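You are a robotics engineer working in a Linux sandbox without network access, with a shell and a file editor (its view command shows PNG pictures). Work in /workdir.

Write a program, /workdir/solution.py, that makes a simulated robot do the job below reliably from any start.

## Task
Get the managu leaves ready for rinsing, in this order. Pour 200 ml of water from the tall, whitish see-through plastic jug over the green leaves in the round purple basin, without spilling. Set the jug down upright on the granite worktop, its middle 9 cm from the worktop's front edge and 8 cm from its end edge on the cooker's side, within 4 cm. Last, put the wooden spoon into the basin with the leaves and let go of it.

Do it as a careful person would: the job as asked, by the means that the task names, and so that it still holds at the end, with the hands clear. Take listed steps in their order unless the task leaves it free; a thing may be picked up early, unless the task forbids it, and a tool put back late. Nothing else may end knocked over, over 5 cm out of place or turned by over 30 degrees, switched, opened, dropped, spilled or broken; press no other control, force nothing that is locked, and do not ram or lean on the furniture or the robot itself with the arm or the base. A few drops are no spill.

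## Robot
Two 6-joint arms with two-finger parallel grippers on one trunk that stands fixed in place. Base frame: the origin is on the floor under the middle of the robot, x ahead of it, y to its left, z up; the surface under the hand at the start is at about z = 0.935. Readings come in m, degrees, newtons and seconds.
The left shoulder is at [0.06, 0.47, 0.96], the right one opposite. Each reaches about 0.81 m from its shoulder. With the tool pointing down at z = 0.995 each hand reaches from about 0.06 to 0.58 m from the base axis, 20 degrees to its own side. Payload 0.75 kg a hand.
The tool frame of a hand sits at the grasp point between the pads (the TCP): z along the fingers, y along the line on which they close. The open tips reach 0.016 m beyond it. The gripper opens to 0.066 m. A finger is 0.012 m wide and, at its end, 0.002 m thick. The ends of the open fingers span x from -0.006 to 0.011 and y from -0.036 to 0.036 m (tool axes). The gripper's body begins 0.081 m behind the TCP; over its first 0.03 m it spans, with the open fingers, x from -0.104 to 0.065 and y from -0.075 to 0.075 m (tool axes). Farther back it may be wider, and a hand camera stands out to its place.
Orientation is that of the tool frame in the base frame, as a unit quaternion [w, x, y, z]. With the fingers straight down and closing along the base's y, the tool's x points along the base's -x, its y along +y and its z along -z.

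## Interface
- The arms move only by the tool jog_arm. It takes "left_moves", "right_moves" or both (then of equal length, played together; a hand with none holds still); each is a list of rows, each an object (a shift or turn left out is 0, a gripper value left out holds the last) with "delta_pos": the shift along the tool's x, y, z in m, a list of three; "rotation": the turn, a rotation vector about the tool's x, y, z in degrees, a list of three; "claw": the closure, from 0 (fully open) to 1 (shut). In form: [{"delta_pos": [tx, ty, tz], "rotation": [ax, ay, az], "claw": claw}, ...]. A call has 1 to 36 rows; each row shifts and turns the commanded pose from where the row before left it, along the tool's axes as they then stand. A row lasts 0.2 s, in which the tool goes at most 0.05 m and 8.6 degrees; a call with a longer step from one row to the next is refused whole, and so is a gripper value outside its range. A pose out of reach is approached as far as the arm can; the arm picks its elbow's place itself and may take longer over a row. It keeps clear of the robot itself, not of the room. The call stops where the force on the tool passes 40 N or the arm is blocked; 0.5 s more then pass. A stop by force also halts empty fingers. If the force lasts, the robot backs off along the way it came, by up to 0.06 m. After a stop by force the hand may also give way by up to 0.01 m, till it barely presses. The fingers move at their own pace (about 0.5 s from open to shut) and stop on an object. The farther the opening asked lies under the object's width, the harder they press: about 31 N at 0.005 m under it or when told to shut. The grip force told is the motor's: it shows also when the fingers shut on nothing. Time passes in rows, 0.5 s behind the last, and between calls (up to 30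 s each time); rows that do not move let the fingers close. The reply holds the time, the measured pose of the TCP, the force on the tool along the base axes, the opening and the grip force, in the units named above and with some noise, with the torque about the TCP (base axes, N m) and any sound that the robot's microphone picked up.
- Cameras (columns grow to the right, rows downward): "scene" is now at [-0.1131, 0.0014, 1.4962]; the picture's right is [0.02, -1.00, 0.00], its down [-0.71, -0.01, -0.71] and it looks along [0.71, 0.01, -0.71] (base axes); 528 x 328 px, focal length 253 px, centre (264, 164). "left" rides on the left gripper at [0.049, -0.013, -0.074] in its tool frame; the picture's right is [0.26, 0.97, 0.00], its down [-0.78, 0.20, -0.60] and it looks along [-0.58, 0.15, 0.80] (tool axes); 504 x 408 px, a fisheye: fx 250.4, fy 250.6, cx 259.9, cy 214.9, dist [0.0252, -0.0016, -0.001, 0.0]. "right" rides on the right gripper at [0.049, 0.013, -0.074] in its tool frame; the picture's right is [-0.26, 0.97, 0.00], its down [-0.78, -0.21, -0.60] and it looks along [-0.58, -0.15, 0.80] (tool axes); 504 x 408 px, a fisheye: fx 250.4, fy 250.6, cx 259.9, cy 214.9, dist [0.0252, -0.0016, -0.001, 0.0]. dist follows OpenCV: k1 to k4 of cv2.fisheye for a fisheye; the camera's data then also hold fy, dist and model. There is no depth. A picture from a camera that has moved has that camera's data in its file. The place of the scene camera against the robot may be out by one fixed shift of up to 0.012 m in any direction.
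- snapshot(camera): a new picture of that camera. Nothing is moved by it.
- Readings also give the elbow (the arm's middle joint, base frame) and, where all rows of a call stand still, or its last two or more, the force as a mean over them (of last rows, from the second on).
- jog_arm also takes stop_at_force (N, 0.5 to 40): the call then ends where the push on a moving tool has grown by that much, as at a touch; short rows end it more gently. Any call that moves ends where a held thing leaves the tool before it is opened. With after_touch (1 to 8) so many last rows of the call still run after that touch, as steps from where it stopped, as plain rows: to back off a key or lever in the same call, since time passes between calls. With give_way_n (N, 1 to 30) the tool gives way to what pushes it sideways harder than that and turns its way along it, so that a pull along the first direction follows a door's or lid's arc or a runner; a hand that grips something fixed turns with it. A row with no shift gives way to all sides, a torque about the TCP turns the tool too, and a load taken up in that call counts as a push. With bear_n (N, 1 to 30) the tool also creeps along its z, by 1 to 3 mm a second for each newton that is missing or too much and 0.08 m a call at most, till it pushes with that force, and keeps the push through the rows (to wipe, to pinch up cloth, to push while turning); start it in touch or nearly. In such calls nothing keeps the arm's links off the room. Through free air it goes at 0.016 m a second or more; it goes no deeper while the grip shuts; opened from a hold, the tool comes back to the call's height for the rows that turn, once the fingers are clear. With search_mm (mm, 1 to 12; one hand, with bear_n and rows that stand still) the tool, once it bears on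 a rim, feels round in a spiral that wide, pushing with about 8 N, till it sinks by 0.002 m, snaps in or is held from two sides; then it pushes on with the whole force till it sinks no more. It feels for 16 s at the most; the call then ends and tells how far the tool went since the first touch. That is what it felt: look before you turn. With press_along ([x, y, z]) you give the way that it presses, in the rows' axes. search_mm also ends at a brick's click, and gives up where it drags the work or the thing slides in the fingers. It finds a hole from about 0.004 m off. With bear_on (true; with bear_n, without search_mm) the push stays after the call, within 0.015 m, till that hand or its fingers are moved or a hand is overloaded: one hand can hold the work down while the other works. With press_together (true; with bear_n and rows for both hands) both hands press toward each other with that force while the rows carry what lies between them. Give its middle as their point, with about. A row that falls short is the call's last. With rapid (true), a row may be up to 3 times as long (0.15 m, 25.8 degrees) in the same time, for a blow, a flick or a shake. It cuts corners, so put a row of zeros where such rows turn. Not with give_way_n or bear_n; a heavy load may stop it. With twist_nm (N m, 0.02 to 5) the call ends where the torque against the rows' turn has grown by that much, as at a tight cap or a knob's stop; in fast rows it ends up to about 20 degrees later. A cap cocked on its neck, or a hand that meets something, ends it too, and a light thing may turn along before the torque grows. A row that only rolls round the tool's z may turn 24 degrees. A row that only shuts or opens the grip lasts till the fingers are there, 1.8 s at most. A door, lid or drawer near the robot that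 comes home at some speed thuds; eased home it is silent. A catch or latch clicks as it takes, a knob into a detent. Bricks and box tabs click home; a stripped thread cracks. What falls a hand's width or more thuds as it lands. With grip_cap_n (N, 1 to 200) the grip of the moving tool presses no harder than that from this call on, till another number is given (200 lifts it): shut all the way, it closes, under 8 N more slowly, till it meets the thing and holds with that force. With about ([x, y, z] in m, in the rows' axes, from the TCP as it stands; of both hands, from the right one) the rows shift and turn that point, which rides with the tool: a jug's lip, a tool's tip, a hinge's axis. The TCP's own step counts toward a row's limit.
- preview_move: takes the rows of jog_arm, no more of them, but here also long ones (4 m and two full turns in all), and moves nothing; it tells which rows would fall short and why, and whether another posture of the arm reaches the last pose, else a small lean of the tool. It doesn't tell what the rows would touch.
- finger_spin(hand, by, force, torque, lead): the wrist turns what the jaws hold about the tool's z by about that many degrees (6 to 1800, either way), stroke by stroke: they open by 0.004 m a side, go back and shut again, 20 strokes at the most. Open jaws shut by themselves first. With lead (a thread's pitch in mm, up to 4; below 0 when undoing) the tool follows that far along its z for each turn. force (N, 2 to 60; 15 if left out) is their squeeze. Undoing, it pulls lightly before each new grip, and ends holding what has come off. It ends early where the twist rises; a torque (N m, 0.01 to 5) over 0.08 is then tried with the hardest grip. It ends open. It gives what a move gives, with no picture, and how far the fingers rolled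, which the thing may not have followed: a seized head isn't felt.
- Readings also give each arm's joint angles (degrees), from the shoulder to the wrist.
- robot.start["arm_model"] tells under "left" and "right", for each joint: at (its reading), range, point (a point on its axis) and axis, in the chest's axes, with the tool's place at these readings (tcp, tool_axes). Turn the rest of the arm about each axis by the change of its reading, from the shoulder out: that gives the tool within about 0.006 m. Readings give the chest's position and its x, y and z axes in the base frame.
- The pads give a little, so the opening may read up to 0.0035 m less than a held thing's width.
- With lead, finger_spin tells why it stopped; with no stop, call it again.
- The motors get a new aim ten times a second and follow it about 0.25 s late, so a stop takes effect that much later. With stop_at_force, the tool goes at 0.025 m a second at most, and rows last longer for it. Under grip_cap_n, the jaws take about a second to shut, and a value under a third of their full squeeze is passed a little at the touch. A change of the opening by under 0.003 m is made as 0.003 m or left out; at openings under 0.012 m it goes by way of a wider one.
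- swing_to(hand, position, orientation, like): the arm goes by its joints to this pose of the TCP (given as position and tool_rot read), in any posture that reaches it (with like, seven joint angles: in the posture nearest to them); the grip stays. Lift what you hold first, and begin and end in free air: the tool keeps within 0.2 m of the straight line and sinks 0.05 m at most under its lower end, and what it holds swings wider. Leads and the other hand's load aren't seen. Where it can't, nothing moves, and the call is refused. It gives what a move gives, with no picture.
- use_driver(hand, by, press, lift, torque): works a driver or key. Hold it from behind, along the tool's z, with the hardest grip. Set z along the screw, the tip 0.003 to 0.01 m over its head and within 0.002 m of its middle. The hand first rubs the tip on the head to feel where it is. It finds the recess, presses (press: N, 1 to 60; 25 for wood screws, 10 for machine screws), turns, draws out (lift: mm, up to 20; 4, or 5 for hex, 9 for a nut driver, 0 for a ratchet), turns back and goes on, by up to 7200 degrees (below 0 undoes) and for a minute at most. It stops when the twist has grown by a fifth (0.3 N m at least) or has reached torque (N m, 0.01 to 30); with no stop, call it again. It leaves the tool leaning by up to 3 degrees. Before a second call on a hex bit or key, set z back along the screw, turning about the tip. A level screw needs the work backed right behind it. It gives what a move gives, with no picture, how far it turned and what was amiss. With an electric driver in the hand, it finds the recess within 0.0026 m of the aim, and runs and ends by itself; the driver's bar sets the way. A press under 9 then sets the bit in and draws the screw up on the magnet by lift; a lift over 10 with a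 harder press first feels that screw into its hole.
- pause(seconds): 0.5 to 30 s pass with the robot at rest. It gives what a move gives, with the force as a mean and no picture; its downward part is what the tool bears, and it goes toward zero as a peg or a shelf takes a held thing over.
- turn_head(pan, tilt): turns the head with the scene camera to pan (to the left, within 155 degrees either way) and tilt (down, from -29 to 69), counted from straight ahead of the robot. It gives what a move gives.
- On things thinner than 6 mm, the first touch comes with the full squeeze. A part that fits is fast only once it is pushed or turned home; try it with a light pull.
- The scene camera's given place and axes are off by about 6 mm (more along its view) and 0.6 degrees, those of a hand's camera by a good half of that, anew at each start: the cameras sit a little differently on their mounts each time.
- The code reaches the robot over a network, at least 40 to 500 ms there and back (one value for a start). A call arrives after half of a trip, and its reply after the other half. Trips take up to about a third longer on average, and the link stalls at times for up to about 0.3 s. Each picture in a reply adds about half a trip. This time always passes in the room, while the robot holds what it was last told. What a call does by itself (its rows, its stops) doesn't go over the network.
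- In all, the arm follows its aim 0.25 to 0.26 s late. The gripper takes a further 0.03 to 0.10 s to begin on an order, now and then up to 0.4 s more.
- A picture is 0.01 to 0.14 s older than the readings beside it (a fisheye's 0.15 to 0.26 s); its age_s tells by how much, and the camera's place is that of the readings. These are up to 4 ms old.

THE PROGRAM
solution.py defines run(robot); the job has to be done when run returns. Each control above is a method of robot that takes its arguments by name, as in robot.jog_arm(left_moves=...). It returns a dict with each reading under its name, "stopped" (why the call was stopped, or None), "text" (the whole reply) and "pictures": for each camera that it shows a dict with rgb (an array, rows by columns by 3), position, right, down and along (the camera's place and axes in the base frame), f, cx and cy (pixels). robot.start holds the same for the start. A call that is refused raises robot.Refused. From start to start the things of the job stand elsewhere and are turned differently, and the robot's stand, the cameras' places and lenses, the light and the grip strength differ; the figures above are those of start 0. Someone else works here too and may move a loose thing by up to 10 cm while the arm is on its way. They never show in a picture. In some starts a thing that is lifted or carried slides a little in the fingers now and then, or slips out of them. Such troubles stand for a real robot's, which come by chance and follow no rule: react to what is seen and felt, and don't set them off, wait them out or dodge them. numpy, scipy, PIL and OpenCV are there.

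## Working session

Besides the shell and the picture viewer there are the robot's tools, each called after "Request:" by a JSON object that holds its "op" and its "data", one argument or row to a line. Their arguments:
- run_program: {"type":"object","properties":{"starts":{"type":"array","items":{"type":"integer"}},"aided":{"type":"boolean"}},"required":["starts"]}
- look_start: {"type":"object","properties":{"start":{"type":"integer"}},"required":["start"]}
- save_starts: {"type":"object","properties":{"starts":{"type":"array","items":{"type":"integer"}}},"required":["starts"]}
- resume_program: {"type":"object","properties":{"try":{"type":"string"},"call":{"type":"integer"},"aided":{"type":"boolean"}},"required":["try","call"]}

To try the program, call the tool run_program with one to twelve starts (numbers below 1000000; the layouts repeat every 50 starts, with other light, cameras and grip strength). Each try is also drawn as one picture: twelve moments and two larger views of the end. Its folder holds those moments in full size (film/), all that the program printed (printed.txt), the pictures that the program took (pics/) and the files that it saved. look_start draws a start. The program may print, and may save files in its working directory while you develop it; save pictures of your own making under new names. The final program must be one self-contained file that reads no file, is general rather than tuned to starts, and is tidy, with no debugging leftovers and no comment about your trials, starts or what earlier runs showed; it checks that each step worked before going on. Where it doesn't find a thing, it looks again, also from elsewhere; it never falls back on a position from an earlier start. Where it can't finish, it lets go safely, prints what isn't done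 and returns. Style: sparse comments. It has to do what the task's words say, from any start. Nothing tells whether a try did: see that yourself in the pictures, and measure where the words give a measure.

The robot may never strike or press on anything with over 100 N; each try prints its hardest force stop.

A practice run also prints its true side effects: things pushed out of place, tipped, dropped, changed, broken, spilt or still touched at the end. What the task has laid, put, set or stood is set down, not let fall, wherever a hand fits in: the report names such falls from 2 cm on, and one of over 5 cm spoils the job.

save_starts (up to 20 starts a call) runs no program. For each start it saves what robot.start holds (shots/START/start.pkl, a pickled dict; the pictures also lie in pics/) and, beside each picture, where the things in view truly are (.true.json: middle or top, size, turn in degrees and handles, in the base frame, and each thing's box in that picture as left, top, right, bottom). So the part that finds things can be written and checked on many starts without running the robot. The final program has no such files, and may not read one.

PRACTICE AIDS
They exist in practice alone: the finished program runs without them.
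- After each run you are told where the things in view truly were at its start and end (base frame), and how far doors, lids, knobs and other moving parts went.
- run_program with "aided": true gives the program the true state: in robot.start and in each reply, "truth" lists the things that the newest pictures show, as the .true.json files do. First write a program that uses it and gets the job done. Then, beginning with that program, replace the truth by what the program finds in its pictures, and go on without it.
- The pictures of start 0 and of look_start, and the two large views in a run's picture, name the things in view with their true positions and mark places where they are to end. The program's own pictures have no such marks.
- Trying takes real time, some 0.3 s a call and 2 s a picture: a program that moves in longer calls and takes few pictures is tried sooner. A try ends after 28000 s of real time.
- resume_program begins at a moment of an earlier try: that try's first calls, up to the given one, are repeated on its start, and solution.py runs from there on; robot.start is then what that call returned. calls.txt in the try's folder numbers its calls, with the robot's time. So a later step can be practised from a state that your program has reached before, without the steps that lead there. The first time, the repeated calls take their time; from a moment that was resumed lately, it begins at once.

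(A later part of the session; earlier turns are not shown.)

```bash
cd /workdir; cat src/e_arm.py src/f_plan.py
```

```text
# ---------------------------------------------------------------- keeping clear

FULL_OPENING = 0.066
FINGER = np.array([[0.016, -0.005, 0.006, 0.003], [-0.008, -0.009, 0.01, 0.014],
                   [-0.032, -0.016, 0.017, 0.034], [-0.062, -0.022, 0.022, 0.04]])
HAND = np.concatenate([grid([-0.035, 0, 0.035], np.linspace(-0.075, 0.075, 7), [-0.081, -0.11]),
                       grid([0.045, 0.068], [-0.03, 0, 0.03], [-0.062, -0.1]),
                       grid([-0.075, -0.105, -0.13], [-0.028, 0, 0.028], [-0.09, -0.125, -0.16]),
                       grid([-0.045, 0, 0.045], [-0.045, 0, 0.045], [-0.14, -0.19, -0.24])])


def claw(opening):
    return {"claw": 1 - opening / FULL_OPENING}


def finger_points(opening, side):
    return np.array([[x, side * (opening / 2 + y), z] for z, *xs, thick in FINGER for x in xs for y in (0, thick)])


def hand_points(opening):
    """Points on the fingers, then on the rest of the hand."""
    return np.concatenate([finger_points(opening, 1), finger_points(opening, -1), HAND])


def ring_gap(points, middle, inner, outer, height):
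    away = np.hypot(points[..., 0] - middle[0], points[..., 1] - middle[1])
    side, above = np.maximum(inner - away, away - outer), points[..., 2] - TOP - height
    return np.where((side > 0) & (above > 0), np.hypot(side, above), np.maximum(side, above))


def without_specks(mask, area):
    _, labels, stats, _ = cv2.connectedComponentsWithStats(mask.astype(np.uint8), connectivity=4)
    return mask & (stats[labels, cv2.CC_STAT_AREA] > area)


def cloud_gap(points, cloud):
    return cKDTree(cloud.reshape(-1, 3)).query(points, distance_upper_bound=0.12)[0] - 0.025


class Room:
    """Where the things of the job are, and how far points are from them and from the other things."""

    LOW_CLUTTER, BACK_CLUTTER, TALL_CLUTTER = 0.085, 0.16, 0.26

    def __init__(self):
        self.corner = self.basin = self.jug = self.spoon = self.free = None
        self.jug_doubt = 0.0

    def basin_gap(self, points):
        return ring_gap(points, self.basin, -1, BASIN_RIM, BASIN_HEIGHT)

    def jug_gap(self, points):
        points = apply(inv(self.jug), points) + TOP * UP
        parts = [(0, 0.115 + self.jug_doubt)] if self.jug_doubt else [(0, 0.063), (0.06, 0.02), (-0.075, 0.015), (-0.1, 0.015)]
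        return np.min([ring_gap(points, (x, 0), -1, r, JUG_HEIGHT) for x, r in parts], 0)

    def kitchen_gap(self, points):
        """To the wall, and to what stands along the back and at the far end of the worktop."""
        x, y, z = np.moveaxis(points - self.corner, -1, 0)
        back = np.maximum(np.maximum(0.32 - x, y + 0.22), z - self.BACK_CLUTTER)
        far = np.maximum(np.maximum(0.25 - x, y + 0.86), z - self.TALL_CLUTTER)
        return np.minimum(np.minimum(back, far), 0.55 - x)

    def gap(self, points):
        """For a hand on its way."""
        gap = np.minimum(self.kitchen_gap(points), points[..., 2] - TOP - self.LOW_CLUTTER)
        return np.min([gap, self.basin_gap(points), self.jug_gap(points)], 0)

    def gap_without_jug(self, points):
        gap = np.minimum(self.kitchen_gap(points), points[..., 2] - TOP - 0.06)
        return np.minimum(gap, self.basin_gap(points))

    def map_free(self, views):
        """Note how far each place on the worktop is from where something other than the spoon may stand."""
        places = grid(PLAN_X, PLAN_Y, [TOP]).reshape(len(PLAN_X), len(PLAN_Y), 3)
        free = bare_worktop(views) | np.all(np.abs(apply(inv(self.spoon), places)) < [SPOON_LENGTH / 2 + 0.015, 0.035, 0.02], -1)
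        free |= (places[..., 0] < self.corner[0] + 0.02) | (self.basin_gap(places) < 0.03)
        free = cv2.morphologyEx(np.uint8(~without_specks(~free, 120)), cv2.MORPH_OPEN, np.ones((13, 13), np.uint8))
        self.free = cv2.distanceTransform(np.uint8(without_specks(free > 0, 2000)), cv2.DIST_L2, 5) * PLAN_STEP

    def low_gap(self, points):
        """For the spoon and the fingers, which may go down to the bare worktop and into the basin."""
        cells = np.nan_to_num((points[..., :2] - [PLAN_X[0], PLAN_Y[0]]) / PLAN_STEP)
        free = self.free[tuple(np.moveaxis(np.clip(cells, 0, np.array(self.free.shape) - 1).astype(int), -1, 0))]
        above = np.minimum(points[..., 2] - TOP - self.LOW_CLUTTER, self.kitchen_gap(points))
        wall = ring_gap(points, self.basin, BASIN_RIM - 0.02, BASIN_RIM, BASIN_HEIGHT)
        leaves = ring_gap(points, self.basin, -1, BASIN_RIM, LEAVES_HEIGHT - 0.02)
        return np.min([np.maximum(above, free - 0.006), wall, leaves, self.jug_gap(points)], 0)

    def low_hand_gap(self, points):
        """For the points of an arm, of which only the fingers may go into the basin."""
        gap, fingers = self.low_gap(points), 8 * len(FINGER)
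        gap[..., :fingers] *= 2
        gap[..., fingers:] = np.minimum(gap, self.basin_gap(points))[..., fingers:]
        return gap


# ---------------------------------------------------------------- an arm

class Arm:
    def __init__(self, robot, side, room):
        self.robot, self.side, self.room, self.partner = robot, side, room, None
        self.note(robot.start)
        self.home = self.q
        self.calibration = Calibration(side, self.told, View(robot.start["pictures"][side]).told)

    def note(self, reply):
        w, *xyz = reply[self.side + "_tool_rot"]
        self.told = pose(reply[self.side + "_position"], Rotation.from_quat([*xyz, w]).as_matrix())
        self.q = inverse(self.side, self.told)
        self.opening = reply[self.side + "_opening"]
        self.force = np.array(reply[self.side + "_ft_force"])
        return reply.get("stopped")

    @property
    def tool(self):
        return self.calibration.tool(self.q)

    def jog(self, rows, **options):
        return self.note(self.robot.jog_arm(**{self.side + "_moves": rows}, **options))

    def grip(self, opening):
        self.jog([claw(opening)] * 3)

    def follow(self, path, step=0.035, turn=7.0, rest=0):
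        """Go along these joint readings."""
        path = np.concatenate([[self.q], path])
        if not np.abs(np.diff(path, axis=0)).max() < 90:
            raise Trouble(f"the {self.side} hand cannot reach that far")
        path = np.concatenate([np.linspace(path[:-1], path[1:], 4, endpoint=False, axis=1).reshape(-1, 6), path[-1:]])
        T = forward(self.side, path)
        cost = np.max([np.linalg.norm(np.diff(T[:, :3, 3], axis=0), axis=1) / step,
                       np.linalg.norm(rotvec(T[1:, :3, :3] @ np.swapaxes(T[:-1, :3, :3], 1, 2)), axis=1) / turn,
                       np.abs(np.diff(path, axis=0)).max(1) / (2 * turn)], 0)
        way = np.concatenate([[0], np.cumsum(cost + 1e-9)])
        count = int(way[-1]) + 1 + 2 * (way[-1] > 2)
        speed = np.minimum(np.minimum(np.arange(1, count + 1), np.arange(count, 0, -1)), 3)
        marks = np.cumsum(speed) / speed.sum() * way[-1]
        poses = forward(self.side, np.stack([np.interp(marks, way, joint) for joint in path.T], -1))
        parts = np.array_split(np.arange(count), 1 + (count - 1) // (34 - rest))
        for part in parts:
            steps = inv(np.concatenate([[T[0] if part[0] == 0 else poses[part[0] - 1]], poses[part[:-1]]])) @ poses[part]
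            rows = [{"delta_pos": S[:3, 3].tolist(), "rotation": rotvec(S[:3, :3]).tolist()} for S in steps]
            stopped = self.jog(rows + [{}] * rest * (part is parts[-1]))
            if stopped:
                raise Trouble(f"the {self.side} hand was stopped: {stopped}")

    def line(self, *poses):
        """Joint readings along straight lines from here through these poses."""
        return self.calibration.readings(np.concatenate([between(A, B) for A, B in zip((self.tool,) + poses, poses)]))

    def move(self, *poses, **pace):
        self.follow(self.line(*poses), **pace)

    def settle(self, T, near=0.0015, tries=3):
        """The joints are soft: go on asking for what is missing."""
        for _ in range(tries):
            error = inv(T) @ self.tool
            if np.linalg.norm(error[:3, 3]) < near and np.linalg.norm(rotvec(error[:3, :3])) < near * 600:
                break
            self.move(T, step=0.008, turn=2)

    def press_down(self, rows, force):
        self.jog(rows, bear_n=force, press_along=(-self.tool[2, :3]).tolist())

    def body(self, q, opening=FULL_OPENING):
        """Points on the hand and round the forearm."""
        _, elbow, wrist = links(self.side, q)
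        forearm = [np.linspace(elbow, wrist, 6, axis=-2) + 0.045 * way for way in np.concatenate([np.eye(3), -np.eye(3)])]
        return np.concatenate([apply(self.calibration.tool(q), hand_points(opening))] + forearm, -2)

    def free_air(self, points):
        return np.minimum(self.room.gap(points), cloud_gap(points, self.partner.body(self.partner.q)))

    def clearance(self, q, gap=None, opening=FULL_OPENING):
        """The least distance of the hand and the forearm from things, for each set of joint readings."""
        batches = np.array_split(q.reshape(-1, 6), 1 + q.size // 6000)
        return np.concatenate([(gap or self.free_air)(self.body(b, opening)).min(-1) for b in batches]).reshape(q.shape[:-1])

    def ease(self, poses, gap, opening=FULL_OPENING, ample=15):
        """For each path of tool poses, its room to the joints' ends and to things: 1 is ample, under 0 is none."""
        q = self.calibration.readings(poses)
        ease = np.array(joint_margin(q).min(-1) / ample - 2 * np.any(np.abs(np.diff(q, axis=-2)) > 90, (-1, -2)))
        ease[ease > 0] = np.minimum(ease[ease > 0], self.clearance(q[ease > 0], gap, opening).min(-1) / 0.025)
        return np.minimum(ease, 1)

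    def route(self, goal, clearance=None, margin=0.03):
        """A way through free air to these joint readings, or None."""
        clearance = clearance or self.clearance
        need = min(margin, clearance(np.array([self.q, goal])).min() - 0.003)
        chance = np.random.default_rng(0)
        t = np.linspace(0, 1, 13)[1:, None]
        for spread in (0, 0.25, 0.5, 1, 1.5, 2):
            count = 80 if spread else 1
            detour = spread * ([0, -12, -12, 0, 0, 0] + chance.normal(size=(count, 1, 6)) * [8, 8, 10, 12, 12, 0])
            vias = self.q + chance.uniform(0, 0.3, (count, 2, 1)) * [[1], [-1]] * (goal - self.q) + [[0], [1]] * (goal - self.q)
            stops = np.concatenate([np.tile(self.q, (count, 1, 1)), vias + detour, np.tile(goal, (count, 1, 1))], 1)
            paths = (stops[:, :-1, None] + t * np.diff(stops, axis=1)[:, :, None]).reshape(count, -1, 6)
            paths = paths[joint_margin(paths).min(1) > min(3, joint_margin(self.q) - 1)]
            if len(paths):
                gaps = clearance(paths).min(1)
                if gaps.max() >= need:
                    return paths[np.argmax(np.minimum(gaps, 2 * margin))]

    def travel(self, goal, clearance=None, check=None, **pace):
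        """Go through free air to these joint readings; check is called every few centimetres."""
        path = self.route(goal, clearance)
        if path is None:
            raise Trouble(f"there is no free way for the {self.side} hand")
        length = np.cumsum(np.linalg.norm(np.diff(self.body(path), axis=0), axis=-1).max(1))
        for part in np.split(path, np.unique(np.searchsorted(length[:-1], np.arange(0.1, length[-1] - 0.03, 0.1)) + 1)) if check else [path]:
            self.follow(part, **pace)
            if check:
                check()

    def hooded(self, view):
        """The view in its true place, without what the fingers hide."""
        tool = self.calibration.place(view).T @ inv(self.calibration.seat())
        view.hide([apply(tool, finger_points(self.opening, side)) for side in (1, -1)])
        return view

    def look(self, calibrate=False):
        view = self.hooded(View(self.robot.snapshot(camera=self.side)["pictures"][self.side]))
        if calibrate:
            self.calibration.add(view)
        return view

    def viewpoints(self, target, eyes, above=(12, 26)):
        """Joint readings that put the camera at one of the eyes, with the target above the fingers."""
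        turns = np.array([rz(roll) @ rx(-angle) for roll in range(0, 360, 20) for angle in above])
        cameras = pose(eyes[:, None], frame(target - eyes, np.array([0.6, 0.8, 0]))[:, None] @ turns).reshape(-1, 4, 4)
        q = self.calibration.readings(cameras @ inv(self.calibration.seat()))
        q = q[joint_margin(q) > 10]
        return q[self.clearance(q) > 0.04]

    def watch(self, points, eyes, avoid=None):
        """Go where the camera, at one of the eyes and rather a high one, has all these points in sight."""
        lens = self.hooded(View(self.robot.start["pictures"][self.side]))
        spare = cv2.distanceTransform(lens.seen, cv2.DIST_L2, 5)
        q = self.viewpoints(points.mean(0), eyes, (10, 20, 26, 32))
        if avoid is not None:
            q = q[cloud_gap(self.body(q), avoid).min(-1) > 0.02]
        cameras = self.calibration.tool(q) @ self.calibration.seat()
        sight = np.minimum(lens.sample(spare, lens.project(apply(lens.T @ inv(cameras), points))), 20)
        worth = sight.min(1) + 2 * sight.mean(1) + np.minimum(joint_margin(q), 20) / 2 - np.abs(q - self.q).sum(1) / 60
        self.visit(q[np.argsort(-worth - 60 * cameras[:, 2, 3])])

    def visit(self, choices):
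        """Go to the first of these joint readings to which there is a free way."""
        goal = next((q for q in choices[:10] if self.clearance(q) > 0.03 and self.route(q) is not None), None)
        if goal is None:
            raise Trouble(f"the {self.side} hand finds no place to look from")
        self.travel(goal, rest=3)

    def survey(self, target, eyes, count):
        """Pictures of the target with the wrist bent in ways as different as may be."""
        q = self.viewpoints(target, eyes)
        for _ in range(count):
            used = np.array(self.calibration.joints + [self.home])
            fresh = np.linalg.norm((q[:, None] - used) * [2, 1, 1, 1, 1.3, 0.5], axis=-1).min(1)
            self.visit(q[np.argsort(np.abs(q - self.q).max(1) * 0.15 - np.minimum(fresh, 70))])
            yield self.look(calibrate=True)


# ---------------------------------------------------------------- planning

JUG_POINTS = np.concatenate([ring(jug_radius(z), z, np.arange(0, 360, 20.0)) for z in np.arange(0, 0.2, 0.035)]
                            + [rim_points(np.arange(0, 360, 20.0)), handle_line(8) - [0.006, 0, 0]])
SPOON_POINTS = np.concatenate([grid(np.linspace(-0.15, 0.15, 21), [0], [-SPOON_AXIS]), grid([0.09, 0.12], [-0.024, 0.024], [0])])
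HANDLE_OPENING, RIM_OPENING, SPOON_OPENING = 0.038, 0.036, 0.032
HOVER, STAND_OFF, LAST_TILT = 0.025, 0.08, 88
LIFT = 0.025 * UP


def backed(T, by):
    return T @ pose(np.multiply.outer(by, -UP))


def coming_in(T, by=STAND_OFF):
    """The poses on the last stretch to each pose T."""
    return backed(T[..., None, :, :], np.array([by, by / 2, 0]))


def handle_grip(lean):
    """In the jug's frame: one finger between handle and wall, pointing along the wall and down by lean."""
    z = rx(-lean)[:, 1]
    return pose(np.array([-0.106, 0, 0.16]) + 0.003 * z, frame(z, -UP))


def rim_grip(angle, lean, flip):
    depth = JUG_HEIGHT - 0.012
    wall = pose(ring(jug_radius(depth) - JUG_WALL / 2, depth, 0.0)[0], ry(np.degrees(JUG_FLARE)))
    return pose(np.zeros(3), rz(angle)) @ wall @ pose(np.zeros(3), rx(180 + lean) @ rz(90 + flip))


def spoon_grips():
    """Grips across the spoon's handle, in its frame, with the tips at the worktop, and how well each is liked."""
    along, lean, roll, flip = grid(np.arange(-0.11, 0.04, 0.02), range(-50, 51, 10), (0, -14, 14), (0, 180)).T
    R = rx(roll) @ ry(180 - lean) @ rz(flip)
    tips = np.stack([along, 0 * along, 0.004 * np.abs(np.sin(np.radians(lean))) - SPOON_AXIS], -1)
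    return pose(tips - 0.016 * R[..., 2], R), 1 - (lean / 120) ** 2 - 12 * (along - 0.02) ** 2 - np.abs(roll) / 60


def pouring(spot, bearing, tilt):
    """The jug on its way from upright beside the basin to pouring, with its lip over spot."""
    back = np.interp(tilt, [0, 30, 50, 65], [0.125, 0.08, 0.035, 0])
    height = np.interp(tilt, [0, 30, 50, 65], [JUG_HEIGHT + HOVER, 0.225, 0.205, 0.185])
    lip = spot - np.multiply.outer(back, heading(bearing)) + np.multiply.outer(height, UP)
    return pose(lip, rz(bearing) @ ry(tilt)) @ pose(-LIP)


def lying(basin, bearing, roll):
    """The spoon with its bowl on the leaves and its handle on the basin's rim."""
    run, rise = 0.21, BASIN_HEIGHT - LEAVES_HEIGHT
    R = rz(bearing) @ ry(np.degrees(np.arctan2(rise, run))) @ rx(roll)
    rim = basin - (BASIN_RIM - 0.01) * heading(bearing) + (BASIN_HEIGHT + SPOON_AXIS) * UP
    return pose(rim + (np.hypot(run, rise) + 0.015 - SPOON_LENGTH / 2) * R[..., 0], R)


def jug_ease(room, jugs):
    points = apply(jugs, JUG_POINTS)
    return np.minimum(room.basin_gap(points), room.kitchen_gap(points)).min((-1, -2)) / 0.02


def plan_pour(arm, room, grip):
    """The ease of the best way to pour with this grip, the spot under the lip, and the bearing."""
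    best = (-9, None, None)
    for bearing, short, aside in itertools.product(range(-140, -59, 8), (0.035, 0.06), (0, 0.02, 0.04)):
        spot = room.basin - short * heading(bearing) - aside * heading(bearing + 90)
        jugs = pouring(spot, bearing, np.linspace(0, LAST_TILT, 12))
        ease = min(arm.ease(jugs @ grip, room.gap_without_jug, 0.02), jug_ease(room, jugs))
        ease *= 1 - abs(bearing + 100) / 300 - 6 * (short - 0.035 + aside)
        best = max(best, (ease, spot, bearing), key=lambda plan: plan[0])
    return best


def taking_ease(arm, room, jugs, grip):
    """The ease of coming to standing jugs with this grip and of lifting them."""
    T = jugs @ grip
    way = np.concatenate([coming_in(T), shifted(T, UP * 0.04)[..., None, :, :]], -3)
    return arm.ease(way, room.gap_without_jug, HANDLE_OPENING)


def plan_carry(arm, room, start, ends, grip):
    """The ease of the best way to carry the jug from start to one of the ends, and its poses.

    Where the wrist would pass through straight, the hand rises or dips its fingers on the way."""
    t = (1 - np.cos(np.linspace(0, np.pi, 25)[:, None])) / 2
    swerve, rise, dip, delay = grid((0, 0.05), (0, 0.03, 0.06, 0.1, 0.15), range(0, 25, 6), (0.6, 1, 2, 3, 5)).T[..., None, None]
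    arch = np.minimum(1.3 * np.sin(np.pi * t ** delay), 1)
    best, held = (-np.inf, None, None), start @ grip
    at_start = min(arm.ease(held[None], room.gap_without_jug, 0.02, 8), jug_ease(room, start[None]))
    for end in sorted(ends, key=lambda end: -np.trace(end[:3, :3] @ start[:3, :3].T)):
        if best[0] > 0.85:
            break
        outward = unit(((start[:3, 3] + end[:3, 3]) / 2 - room.basin) * [1, 1, 0])
        turn = rotvec(end[:3, :3] @ start[:3, :3].T)
        hands = pose(start[:3, 3] + t * (end - start)[:3, 3] + arch * (swerve * outward + rise * UP), rot(t * turn) @ start[:3, :3]) @ grip
        hands[..., :3, :3] = hands[..., :3, :3] @ ry((arch * dip)[..., 0])
        ease = np.minimum(arm.ease(hands, room.gap_without_jug, 0.02, 8), jug_ease(room, hands @ inv(grip)))
        worth = ease - np.abs(ease) * (swerve + 2 * rise + 0.015 * dip + 0.001 * abs(turn[2])).ravel()
        best = max(best, (worth.max(), ease[np.argmax(worth)], hands[np.argmax(worth)]), key=lambda plan: plan[0])
    return best[1] - min(at_start - 0.2, 0), best[2] @ inv(grip)


def plan_turn(arm, room, places, worth):
    """A grip on the rim and a way to shift the jug to one of the places; worth rates jugs that stand there."""
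    yaw = azimuth(room.jug[:3, 0])
    choices = grid(range(len(places)), np.arange(-190, 191, 10))
    t = np.linspace(0, 1, 13)
    lines = room.jug[:3, 3] + t[:, None] * (places[choices[:, 0].astype(int), None] - room.jug[:3, 3])
    paths = pose(lines + HOVER * UP, rz(yaw + t * choices[:, 1:]))
    spare = max(1 - jug_ease(room, room.jug[None]), 0)
    value = np.minimum(worth(shifted(paths[:, -1], -HOVER * UP)), jug_ease(room, paths) + spare)
    value -= np.abs(choices[:, 1]) / 600 + np.linalg.norm(lines[:, -1] - lines[:, 0], axis=1) / 2
    angle, lean, flip = grid([a for a in range(45, 316, 15) if abs(a - 180) > 20], range(-45, 46, 15), (0, 180)).T
    grips = rim_grip(angle, lean, flip)
    fit = arm.ease(coming_in(room.jug @ grips, 0.06), lambda points: room.gap(points[..., 8 * len(FINGER):, :]))
    fit = np.minimum(fit, 1 - (lean / 70) ** 2)
    grips, fit = grips[fit > 0.2], fit[fit > 0.2]
    best = (0, None, None)
    for k in np.argsort(-value)[:60]:
        if value[k] <= best[0] or not len(grips):
            break
        way = np.concatenate([paths[k] @ grips[:, None], coming_in(shifted(paths[k, -1], -HOVER * UP) @ grips, 0.06)], 1)
        ease = value[k] * np.maximum(np.minimum(arm.ease(way, room.gap_without_jug, 0.02), fit), 0) ** 0.5
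        best = max(best, (ease.max(), grips[np.argmax(ease)], paths[k]), key=lambda plan: plan[0])
    return best


def reaching_ease(arm, room, T):
    """The ease of coming down to these poses along the fingers, and of rising from them."""
    way = np.concatenate([coming_in(T, 0.055), shifted(T, LIFT)[..., None, :, :]], -3)
    ease = np.full(T.shape[:-2], -1.0)
    steep = T[..., 2, 2] < -0.6
    ease[steep] = arm.ease(way[steep], room.low_hand_gap, SPOON_OPENING)
    return ease


def laying_ease(arm, room, grips):
    """For each grip on the spoon, the ease of the best way to lay it into the basin, and the spoon's pose there."""
    bearing, roll = grid(range(0, 360, 12), range(-45, 46, 15)).T
    spoons = lying(room.basin, bearing, roll)
    handle_end = apply(spoons, heading(180) * SPOON_LENGTH / 2)
    liking = np.minimum(np.minimum(room.kitchen_gap(handle_end), room.jug_gap(handle_end)) / 0.03, 1 - (roll / 70) ** 2)
    liking *= 1 - np.abs(wrap(bearing - azimuth(room.spoon[:3, 0]))) / 900
    ease = reaching_ease(arm, room, spoons @ grips[:, None]) * np.maximum(liking, 0)
    return ease.max(1), spoons[np.argmax(ease, 1)]


def picking_ease(arm, room, spoon, grips):
    """The fingertips are to be over the worktop."""
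    T = spoon @ grips
    return np.minimum(reaching_ease(arm, room, T), (backed(T, -0.016)[..., 0, 3] - room.corner[0] - 0.015) / 0.015)


def aloft(arm, spoon, height, pull, level):
    """The spoon raised to this height, drawn toward the shoulder, and levelled to this share."""
    x = spoon[:3, 0]
    turned = pose(spoon[:3, 3], rot(level * np.degrees(np.arcsin(x[2])) * heading(azimuth(x) + 90)) @ spoon[:3, :3])
    inward = unit((shoulder(arm.side) - spoon[:3, 3]) * [1, 1, 0])
    return shifted(turned, max(TOP + height - apply(turned, SPOON_POINTS)[:, 2].min(), 0) * UP + pull * inward)


def plan_spoon_way(arm, room, start, end, grip):
    """The ease of the best way to carry the spoon from start to end, over the worktop, and its joint readings."""
    height, first, last, level = choices = grid(np.arange(0.03, 0.2, 0.04), (0, 0.05, 0.1), (0, 0.05, 0.1), (0, 1)).T
    stops = np.array([[start, aloft(arm, start, h, a, k), aloft(arm, end, h, b, k), end] for h, a, b, k in choices.T])
    stops = arm.calibration.readings(stops @ grip)
    t = np.linspace(0, 1, 17)[1:, None]
    paths = (stops[:, :-1, None] + t * np.diff(stops, axis=1)[:, :, None]).reshape(len(stops), -1, 6)
    ease = np.minimum(joint_margin(paths).min(1) / 6, 1)
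    q = paths[ease > 0]
    points = apply(arm.calibration.tool(q) @ inv(grip), SPOON_POINTS)
    gap = np.minimum(room.low_gap(points), points[..., 2] - TOP).min(-1)
    gap = np.min([gap, points[..., 0].mean(-1) - room.corner[0] - 0.025, arm.clearance(q, room.low_hand_gap, 0.012)], 0)
    ease[ease > 0] = np.minimum(ease[ease > 0], (gap / np.interp(np.arange(48), [0, 12, 35, 47], [0.01, 0.025, 0.025, 0.01])).min(1))
    best = np.argmax(ease - (height + first + last) / 3 - np.nan_to_num(np.abs(np.diff(stops, axis=1)).sum((1, 2))) / 5000)
    return ease[best], paths[best]


def plan_spoon(arm, room):
    """A grip on the spoon, and a better place on the worktop if it cannot go into the basin from where it lies."""
    grips, liking = spoon_grips()
    picking = picking_ease(arm, room, room.spoon, grips) * liking
    laying, ends = laying_ease(arm, room, grips)
    laying *= liking
    direct = np.minimum(picking, laying) * (1 + 0.2 * np.maximum(picking, laying))
    plans = [(1.5 * direct[k], grips[k], ends[k], False) for k in np.argsort(-direct)[:8]]
    if direct.max() < 0.55:
        first, second = np.argsort(-picking)[:80], np.argsort(-laying)[:80]
        for x, y, turn in grid(np.arange(0.06, 0.23, 0.04), np.arange(-0.09, 0.1, 0.03), (-30, -15, 0, 15, 30, 165, 180, 195)):
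            spoon = pose([room.corner[0] + x, min(room.spoon[1, 3], room.basin[1] - 0.2) + y, TOP + SPOON_AXIS], rz(turn))
            points = apply(spoon, SPOON_POINTS)
            if min(room.low_gap(points).min(), room.basin_gap(points).min()) > 0.025 and (turn < 90 or x > 0.08):
                there = np.minimum(picking[first], picking_ease(arm, room, spoon, grips[first]))
                onward = np.minimum(laying[second], picking_ease(arm, room, spoon, grips[second]) * liking[second])
                worth = min(there.max(), onward.max()) * (1 + 0.2 * max(there.max(), onward.max()))
                worth *= 1 - abs(wrap(turn - azimuth(room.spoon[:3, 0]))) / 900 - 1.5 * max(0.14 - x, 0) - 0.1 * abs(y)
                plans.append((worth, grips[first[np.argmax(there)]], spoon, True))
    for worth, grip, end, on_worktop in sorted(plans, key=lambda plan: -plan[0])[:30]:
        if worth > 0.08 and plan_spoon_way(arm, room, shifted(room.spoon, LIFT), shifted(end, LIFT), grip)[0] > 0.3:
            return grip, end if on_worktop else None
    return None, None
```

```bash
cd /workdir; cat src/a_geom.py src/d_find.py
```

```text
"""Pour 200 ml of water over the leaves, set the jug down, put the spoon into the basin."""
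import itertools

import cv2
import numpy as np
from scipy.ndimage import gaussian_filter1d, map_coordinates
from scipy.spatial import cKDTree
from scipy.spatial.transform import Rotation

TOP = 0.935
UP = np.array([0.0, 0.0, 1.0])


class Trouble(Exception):
    """A step that did not work."""


# ---------------------------------------------------------------- geometry

def unit(v):
    v = np.asarray(v, float)
    return v / np.maximum(np.linalg.norm(v, axis=-1, keepdims=True), 1e-12)


def rot(vec):
    return Rotation.from_rotvec(np.array(vec, float), degrees=True).as_matrix()


def rotvec(R):
    return Rotation.from_matrix(R).as_rotvec(degrees=True)


def about(axis, angle):
    a = np.radians(angle)
    i, j = (axis + 1) % 3, (axis + 2) % 3
    R = np.zeros(np.shape(a) + (3, 3))
    R[..., axis, axis] = 1
    R[..., i, i] = R[..., j, j] = np.cos(a)
    R[..., j, i] = np.sin(a)
    R[..., i, j] = -np.sin(a)
    return R


def rx(angle):
    return about(0, angle)


def ry(angle):
    return about(1, angle)


def rz(angle):
    return about(2, angle)


def heading(angle):
    return rz(angle)[..., 0]


def azimuth(v):
    return np.degrees(np.arctan2(v[..., 1], v[..., 0]))


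def wrap(angle):
    return (angle + 180.0) % 360.0 - 180.0


def frame(z, x):
    """Axes with this z, and their x as near as may be to this x."""
    z = unit(z)
    x = unit(x - z * np.sum(z * x, -1, keepdims=True))
    return np.stack([x, np.cross(z, x), np.broadcast_to(z, x.shape)], -1)


def pose(p, R=np.eye(3)):
    p = np.asarray(p, float)
    T = np.zeros(np.broadcast_shapes(p.shape[:-1], R.shape[:-2]) + (4, 4))
    T[..., :3, :3], T[..., :3, 3], T[..., 3, 3] = R, p, 1
    return T


def inv(T):
    return np.linalg.inv(T)


def apply(T, points):
    return points @ np.swapaxes(T[..., :3, :3], -1, -2) + (T[..., None, :3, 3] if np.ndim(points) > 1 else T[..., :3, 3])


def shifted(T, by):
    return pose(by) @ T


def nudged(T, x):
    """T shifted by x[:3] and turned about its origin by x[3:], in base axes."""
    return pose(T[:3, 3] + x[:3], rot(x[3:6]) @ T[:3, :3])


def between(A, B, step=0.02, turn=4.0):
    """Poses on the straight way from A to B, A left out."""
    v = rotvec(B[:3, :3] @ A[:3, :3].T)
    d = B[:3, 3] - A[:3, 3]
    n = int(max(np.linalg.norm(d) / step, np.linalg.norm(v) / turn)) + 1
    t = np.arange(1, n + 1)[:, None] / n
    return pose(A[:3, 3] + t * d, rot(t * v) @ A[:3, :3])


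def tilt_of(T):
    return np.degrees(np.arccos(np.clip(T[2, 2], -1, 1)))


def ring(radius, z, angles):
    return heading(angles) * np.reshape(radius, (-1, 1)) + UP * np.reshape(z, (-1, 1))


def grid(*axes):
    return np.array(list(itertools.product(*axes)), float)


# ---------------------------------------------------------------- arm kinematics

LOW = np.array([-175.0, -75, 22, -175, 8, -175])
HIGH = np.array([175.0, 70, 160, 175, 126, 175])
ELBOW_OFFSET, UPPER_ARM, FOREARM, HAND_LENGTH, STRETCH = 0.0596, 0.3, 0.3, 0.1997, 0.604
SIGN = {"left": -1, "right": 1}


def shoulder(side):
    return np.array([0.06, -0.47 * SIGN[side], 0.96])


def links(side, q):
    """Tool pose, elbow and wrist for joint angles q."""
    s = SIGN[side]
    base = rz(s * q[..., 0])
    elbow = shoulder(side) + base @ ry(q[..., 1]) @ [ELBOW_OFFSET, 0, UPPER_ARM]
    fore = base @ ry(q[..., 1] + q[..., 2])
    wrist = elbow + FOREARM * fore[..., 2]
    R = fore @ rz(s * q[..., 3]) @ ry(q[..., 4]) @ rz(s * q[..., 5])
    return pose(wrist + HAND_LENGTH * R[..., 2], R), elbow, wrist


def forward(side, q):
    return links(side, q)[0]


def inverse(side, T):
    """Joint angles with the elbow up and the wrist bent forward; NaN if well out of reach."""
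    s = SIGN[side]
    w = T[..., :3, 3] - HAND_LENGTH * T[..., :3, 2] - shoulder(side)
    far, upper = np.linalg.norm(w, axis=-1), np.hypot(ELBOW_OFFSET, UPPER_ARM)
    d = np.where((far > 0.05) & (far < STRETCH + 0.03), np.minimum(far, STRETCH), np.nan)
    bend = np.degrees(np.arccos((d * d - upper ** 2 - FOREARM ** 2) / (2 * upper * FOREARM)))
    lean = np.degrees(np.arccos(w[..., 2] / far) - np.arccos((d * d + upper ** 2 - FOREARM ** 2) / (2 * upper * d)))
    lift = lean - np.degrees(np.arctan2(ELBOW_OFFSET, UPPER_ARM))
    M = np.swapaxes(rz(azimuth(w)) @ ry(lean + bend), -1, -2) @ T[..., :3, :3]
    return np.stack([s * azimuth(w), lift, lean + bend - lift, s * azimuth(M[..., 2]),
                     np.degrees(np.arccos(np.clip(M[..., 2, 2], -1, 1))),
                     s * np.degrees(np.arctan2(M[..., 2, 1], -M[..., 2, 0]))], -1)


def joint_margin(q):
    """Degrees left to the joints' ends, to a stretched elbow and to a straight wrist."""
    rolls = (HIGH - np.abs(q))[..., 3::2] * np.sin(np.radians(np.minimum(q[..., 4:5], 90)))
    room = np.concatenate([q - LOW, HIGH - q, rolls], -1)
    return np.nan_to_num(room.min(-1), nan=-99.0)


# ---------------------------------------------------------------- pictures

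class View:
    """A picture with its camera; T is the best known pose of the camera."""

    def __init__(self, data):
        self.rgb = np.ascontiguousarray(data["rgb"])
        self.told = pose(data["position"], frame(data["along"], np.array(data["right"], float)))
        self.T = self.told
        self.focal = np.array([data["f"], data.get("fy", data["f"])], float)
        self.centre = np.array([data["cx"], data["cy"]], float) - 0.5
        self.dist = data["dist"] if data.get("model") == "fisheye" else None
        self.soft = cv2.GaussianBlur(self.rgb.astype(np.float32), (0, 0), 0.7)
        self.white = self.soft.min(-1)
        self.log = np.log(self.soft + 8)
        self.tint = 600 * (self.log[..., 1] - self.log[..., 0])
        self.purple = self.log @ np.float32([50, -100, 50])
        orange = self.log @ np.float32([100, 0, -100])
        orange -= np.median(orange[np.abs(orange) < 30])
        self.wood = np.clip(np.minimum(30 - np.abs(orange - 54), -self.tint / 6) / 12, -1, 1)
        self.seen = np.pad(np.ones(np.array(self.white.shape) - 6, np.uint8), 3)
        if self.dist is not None:
            rows, columns = np.indices(self.seen.shape)
            self.seen[np.hypot(columns - self.centre[0], rows - self.centre[1]) > 1.1 * self.focal[0]] = 0

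    @property
    def eye(self):
        return self.T[:3, 3]

    def stretch(self, angle):
        a, k = angle * angle, self.dist
        return 1 + a * (k[0] + a * (k[1] + a * (k[2] + a * k[3])))

    def project(self, points):
        X = (points - self.eye) @ self.T[:3, :3]
        if self.dist is None:
            return X[..., :2] / np.maximum(X[..., 2:], 1e-3) * self.focal + self.centre
        angle = np.arctan2(np.hypot(X[..., :1], X[..., 1:2]), X[..., 2:])
        return unit(X[..., :2]) * angle * self.stretch(angle) * self.focal + self.centre

    def rays(self, pixels):
        """Directions in the camera's own axes."""
        xy = (pixels - self.centre) / self.focal
        if self.dist is None:
            return unit(np.concatenate([xy, np.ones_like(xy[..., :1])], -1))
        angle = bent = np.linalg.norm(xy, axis=-1, keepdims=True)
        for _ in range(5):
            angle = bent / self.stretch(angle)
        return np.concatenate([unit(xy) * np.sin(angle), np.cos(angle)], -1)

    def hide(self, solids):
        """Leave out of the picture what lies behind these sets of points."""
        for points in solids:
            lines = np.linspace(0, 1, 5)[:, None, None, None] * (points[:, None] - points) + points
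            hull = cv2.convexHull(np.round(self.project(lines.reshape(-1, 3))).astype(np.int32))
            cv2.fillConvexPoly(self.seen, hull, 0)
            cv2.polylines(self.seen, [hull], True, 0, 12)

    def inside(self, pixels):
        column, row = np.moveaxis(np.clip(np.nan_to_num(pixels), 0, np.array(self.seen.shape[::-1]) - 1).astype(int), -1, 0)
        return self.seen[row, column] > 0

    def sample(self, image, pixels):
        if image.ndim == 3:
            return np.stack([self.sample(image[..., k], pixels) for k in range(image.shape[2])], -1)
        return map_coordinates(image, [pixels[..., 1], pixels[..., 0]], order=1, mode="nearest")

    def plan(self, xs, ys, z=TOP):
        """The picture laid onto a level plane, rows along x, and where that is seen."""
        X, Y = np.meshgrid(xs, ys, indexing="ij")
        px = self.project(np.dstack([X, Y, np.full_like(X, z)])).astype(np.float32)
        return cv2.remap(self.rgb, px[..., 0], px[..., 1], cv2.INTER_CUBIC), self.inside(px)


# ---------------------------------------------------------------- finding things

BASIN_RIM, BASIN_FOOT, BASIN_HEIGHT, LEAVES_HEIGHT = 0.139, 0.103, 0.116, 0.04
SPOON_LENGTH, SPOON_AXIS = 0.299, 0.006
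PLAN_STEP = 0.002
PLAN_X, PLAN_Y = np.arange(0.08, 0.9, PLAN_STEP), np.arange(-0.65, 0.65, PLAN_STEP)


def leeway(view, place):
    """How much wider than usual to look across an edge, to allow for a few millimetres at this place."""
    return max(1.0, 0.003 * view.focal[0] / np.linalg.norm(view.eye - place - 0.1 * UP))


def search_round(view, image, contrast, outline, xs, ys):
    """The best place for a round thing with this outline, and the share of the outline that shows there."""
    best = (None, -1.0)
    places = grid(xs, ys, [TOP])
    away = np.linalg.norm((view.eye - places)[:, :2], axis=1)
    for band in np.unique(np.round(away / 0.04)):
        part = places[np.round(away / 0.04) == band]
        edges = outline(np.array([0.04 * band + 1e-3, 0, view.eye[2] - TOP]))
        px, across = edges.pixels(view, pose(part, rz(azimuth(view.eye - part))))
        score = edge_score(view, image, px, across * leeway(view, part[0]), contrast) / len(edges.points)
        if score.max() > best[1]:
            best = part[np.argmax(score), :2], score.max()
    return best


def basin_edges(eye):
    a = np.arange(0.0, 360.0, 5.0)
    facing = heading(a) @ eye - BASIN_FOOT - (BASIN_RIM - BASIN_FOOT) * eye[2] / BASIN_HEIGHT
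    return (Edges(ring(BASIN_RIM, BASIN_HEIGHT - 0.002, a), heading(a + 90), heading(a), facing < 0)
            + Edges(ring(BASIN_FOOT, 0.003, a), heading(a + 90), heading(a), facing > 0.03))


def find_basin(view):
    """The middle of the purple basin's foot, or None."""
    place, share = search_round(view, view.purple, 20, basin_edges, np.arange(0.2, 0.8, 0.008), np.arange(-0.4, 0.4, 0.008))
    if share < 0.25:
        return None

    def placing(y):
        return standing([*y, 0])

    def model(y):
        return [rigid(view, view.purple, 25, basin_edges(apply(inv(placing(y)), view.eye)), placing, y)]

    return placing(fit_edges(model, place, np.array([0.02, 0.02]), (4, 3, 2))[0])[:3, 3]


def spot_jug(view, near=(0.48, 0.23), within=0.32):
    """The middle of the jug's foot, from its body's outline alone, or None."""
    span = np.arange(-within, within, 0.005)
    place, share = search_round(view, view.white, 20, round_edges, near[0] + span, near[1] + span)
    return np.append(place, TOP) if share > 0.3 else None


def evidence(view, T, outline):
    """How many points of this outline of the jug show, less those that fail to."""
    px, across = outline(apply(inv(T), view.eye)).pixels(view, T)
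    return edge_score(view, view.white, px, across * leeway(view, T[:3, 3]), 20) - 0.35 * view.inside(px).sum()


def find_jug(views, near):
    """The standing jug's pose from those pictures that agree with the newest, and how many more are needed."""
    place = spot_jug(views[-1], near, 0.13)
    views = [v for v in views if place is not None and evidence(v, pose(place), round_edges) > 0]
    if not views:
        return None, 1
    turns = pose(fit_standing(views, pose(place), round_edges)[0][:3, 3], rz(np.arange(0.0, 360.0, 4.0)))
    T, shares = fit_standing(views, max(turns, key=lambda T: sum(evidence(v, T, jug_edges) for v in views)))
    return T, max(3 - sum(share > 0.45 for share in shares), int(sum(evidence(v, T, handle_edges) for v in views) < 20))


def granite_map(views):
    """From 0 to 1, how speckled each place of the plan looks in the picture that shows it best."""
    granite = 0
    for view in views:
        flat, seen = view.plan(PLAN_X, PLAN_Y)
        grey = np.log(flat.astype(np.float32).mean(-1) + 25)
        grain = cv2.cornerMinEigenVal(grey - cv2.GaussianBlur(grey, (0, 0), 3), 5)
        colour = cv2.blur(flat, (5, 5)).astype(float) + 1
        grain = np.sqrt(np.maximum(grain, 0)) * (colour.min(-1) > 0.62 * colour.max(-1))
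        granite = np.maximum(granite, seen * np.clip(grain / np.percentile(grain[seen], 92), 0, 1))
    return granite


def bare_worktop(views, fresh=4):
    """The places of the plan where one of the newest pictures shows the same speckles as another picture."""
    grains = []
    for view in views[::-1]:
        flat, seen = view.plan(PLAN_X, PLAN_Y)
        grey = np.log(flat.astype(np.float32).mean(-1) + 25)
        grain = np.clip(cv2.GaussianBlur(grey, (0, 0), 0.7) - cv2.GaussianBlur(grey, (0, 0), 2), -0.08, 0.08) * seen
        grains.append(grain / np.sqrt(cv2.blur(grain ** 2, (7, 7)) + 1e-4))
    return np.max([cv2.blur(a * b, (9, 9)) for k, a in enumerate(grains[:fresh]) for b in grains[k + 1:]], 0) > 0.55


def find_corner(views):
    """Where the speckled granite ends at the front and on the left, or None."""
    total, band = cv2.integral(granite_map(views)), 12
    i, j = np.meshgrid(np.arange(band, 250), np.arange(len(PLAN_Y) - 300, len(PLAN_Y) - 3 * band), indexing="ij")

    def mean(i0, i1, j0, j1):
        return (total[i1, j1] - total[i0, j1] - total[i1, j0] + total[i0, j0]) / ((i1 - i0) * (j1 - j0))

    front = mean(i, i + band, j - 200, j) - mean(i - band, i, j - 200, j + band)
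    end = mean(i, i + 60, j - band, j) - mean(i - band, i + 60, j, j + band)
    beyond = mean(i, i + 40, j, j + 3 * band)
    k = np.unravel_index(np.argmax(2 * front + end - beyond), i.shape)
    return np.array([PLAN_X[i[k]], PLAN_Y[j[k]], TOP]) if min(front[k], end[k]) > 0.1 else None


def spoon_mask(points):
    """For points in the spoon's frame, which has x toward the bowl: 1 within its outline, -1 just outside, else 0."""
    x, y = points[..., 0], np.abs(points[..., 1])
    half = np.maximum(0.0055, 0.024 * np.sqrt(np.maximum(1 - ((x - 0.1065) / 0.043) ** 2, 0)))
    depth = np.minimum(half - y, SPOON_LENGTH / 2 - np.abs(x))
    return np.tanh(depth / 0.001) * (depth > -0.008)


SPOON_PATCH = grid(np.arange(-0.156, 0.16, 0.006), np.arange(-0.03, 0.031, 0.0025), [0])
SPOON_PATCH = SPOON_PATCH[spoon_mask(SPOON_PATCH) != 0]


def wood_at(view, points, corner):
    """From -1 to 1, how wooden these points look; 0 where they are hidden or not seen against the worktop."""
    px, rays = view.project(points), points - view.eye
    behind = view.eye + rays * (view.eye[2] - TOP) / np.maximum(-rays[..., 2:], 1e-3)
    return view.sample(view.wood, px) * (view.inside(px) & (behind[..., 0] > corner[0]) & (behind[..., 1] < corner[1]))


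def spoon_score(views, spoons, corner):
    return sum(wood_at(view, apply(spoons, SPOON_PATCH), corner) for view in views) @ spoon_mask(SPOON_PATCH) / len(SPOON_PATCH)


def fit_spoon(views, corner, spoon, spread, hinge=np.zeros(3)):
    """The spoon's pose that suits the pictures best, with about this spread of its shifts and turns about the hinge."""
    def placing(x):
        return spoon @ pose(hinge + x[..., :3], rot(x[..., 3:])) @ pose(-hinge)

    chance, x, ways = np.random.default_rng(0), np.zeros(6), np.diag(spread)
    for _ in range(14):
        tries = x + chance.normal(size=(120, len(ways))) @ ways
        score = spoon_score(views, placing(tries), corner) - np.abs(tries) @ [0.8, 0.3, 0.3, 0, 0.0005, 0.0005]
        best = tries[np.argsort(-score)[:16]]
        x, ways = best.mean(0), (best - x) / 4
    return placing(x)


def shows_spoon(view, corner, spoon):
    points = SPOON_PATCH[spoon_mask(SPOON_PATCH) > 0.9]
    wood = wood_at(view, apply(spoon, points), corner)
    parts = [wood[(wood != 0) & (np.abs(points[:, 0] - x) < 0.025)] for x in np.arange(-0.125, 0.13, 0.05)]
    shares = [np.mean(part > 0) for part in parts if len(part) > 8]
    return len(shares) > 1 and np.mean(shares) > 0.7


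def lies_flat(spoon):
    return np.abs(spoon[2, 3] - TOP - SPOON_AXIS) + np.abs(spoon[2, 0]) * SPOON_LENGTH / 2 < 0.014


def find_spoon(views, corner):
    """The pose of the wooden spoon, or None; from a single picture it is taken to lie on the worktop."""
    heights = np.arange(SPOON_AXIS, 0.14 if len(views) > 1 else 0.01, 0.008)
    places = np.stack(np.meshgrid(PLAN_X[::2], PLAN_Y[::2], TOP + heights), -1).reshape(-1, 3)
    places = places[wood_at(views[-1], places, corner) > 0]
    places = places[sum(wood_at(view, places, corner) for view in views) > 0.4 * len(views)]
    if len(places) < 30:
        return None
    a, b = np.random.default_rng(0).choice(places, (2, 4000))
    lines = pose((a + b) / 2, rz(azimuth(b - a)) @ ry(np.degrees(np.arcsin(unit(a - b)[:, 2]))))
    axis = np.multiply.outer(np.arange(-0.18, 0.18, 0.006), heading(0))
    length = sum(wood_at(view, apply(lines, axis), corner) + 1 for view in views).sum(1)
    spoons = (lines[np.argsort(-length)[:40:5], None, None] @ pose(axis[:, None], rz(np.array([0, 180])))).reshape(-1, 4, 4)
    spoon = spoons[np.argmax(spoon_score(views, spoons, corner))]
    if len(views) > 1:
        spoon = fit_spoon(views, corner, spoon, [0.015, 0.006, 0.008, 0, 5, 3])
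    if lies_flat(spoon):
        spoon = pose([*spoon[:2, 3], TOP + SPOON_AXIS], rz(azimuth(spoon[:3, 0])))
        spoon = fit_spoon(views[-1:], corner, spoon, [0.01, 0.004, 0, 0, 0, 2])
    shown = [shows_spoon(view, corner, spoon) for view in views]
    return spoon if shown[-1] and sum(shown) >= min(len(views), 2) else None


def wood_in_basin(view, basin):
    """The area of wood that shows through the basin's mouth."""
    places = grid(*[np.arange(-0.12, 0.12, PLAN_STEP)] * 2, [BASIN_HEIGHT])
    px = view.project(basin + places[np.hypot(places[:, 0], places[:, 1]) < 0.12])
    return PLAN_STEP ** 2 * np.sum((view.sample(view.wood, px) > 0) & view.inside(px))
```

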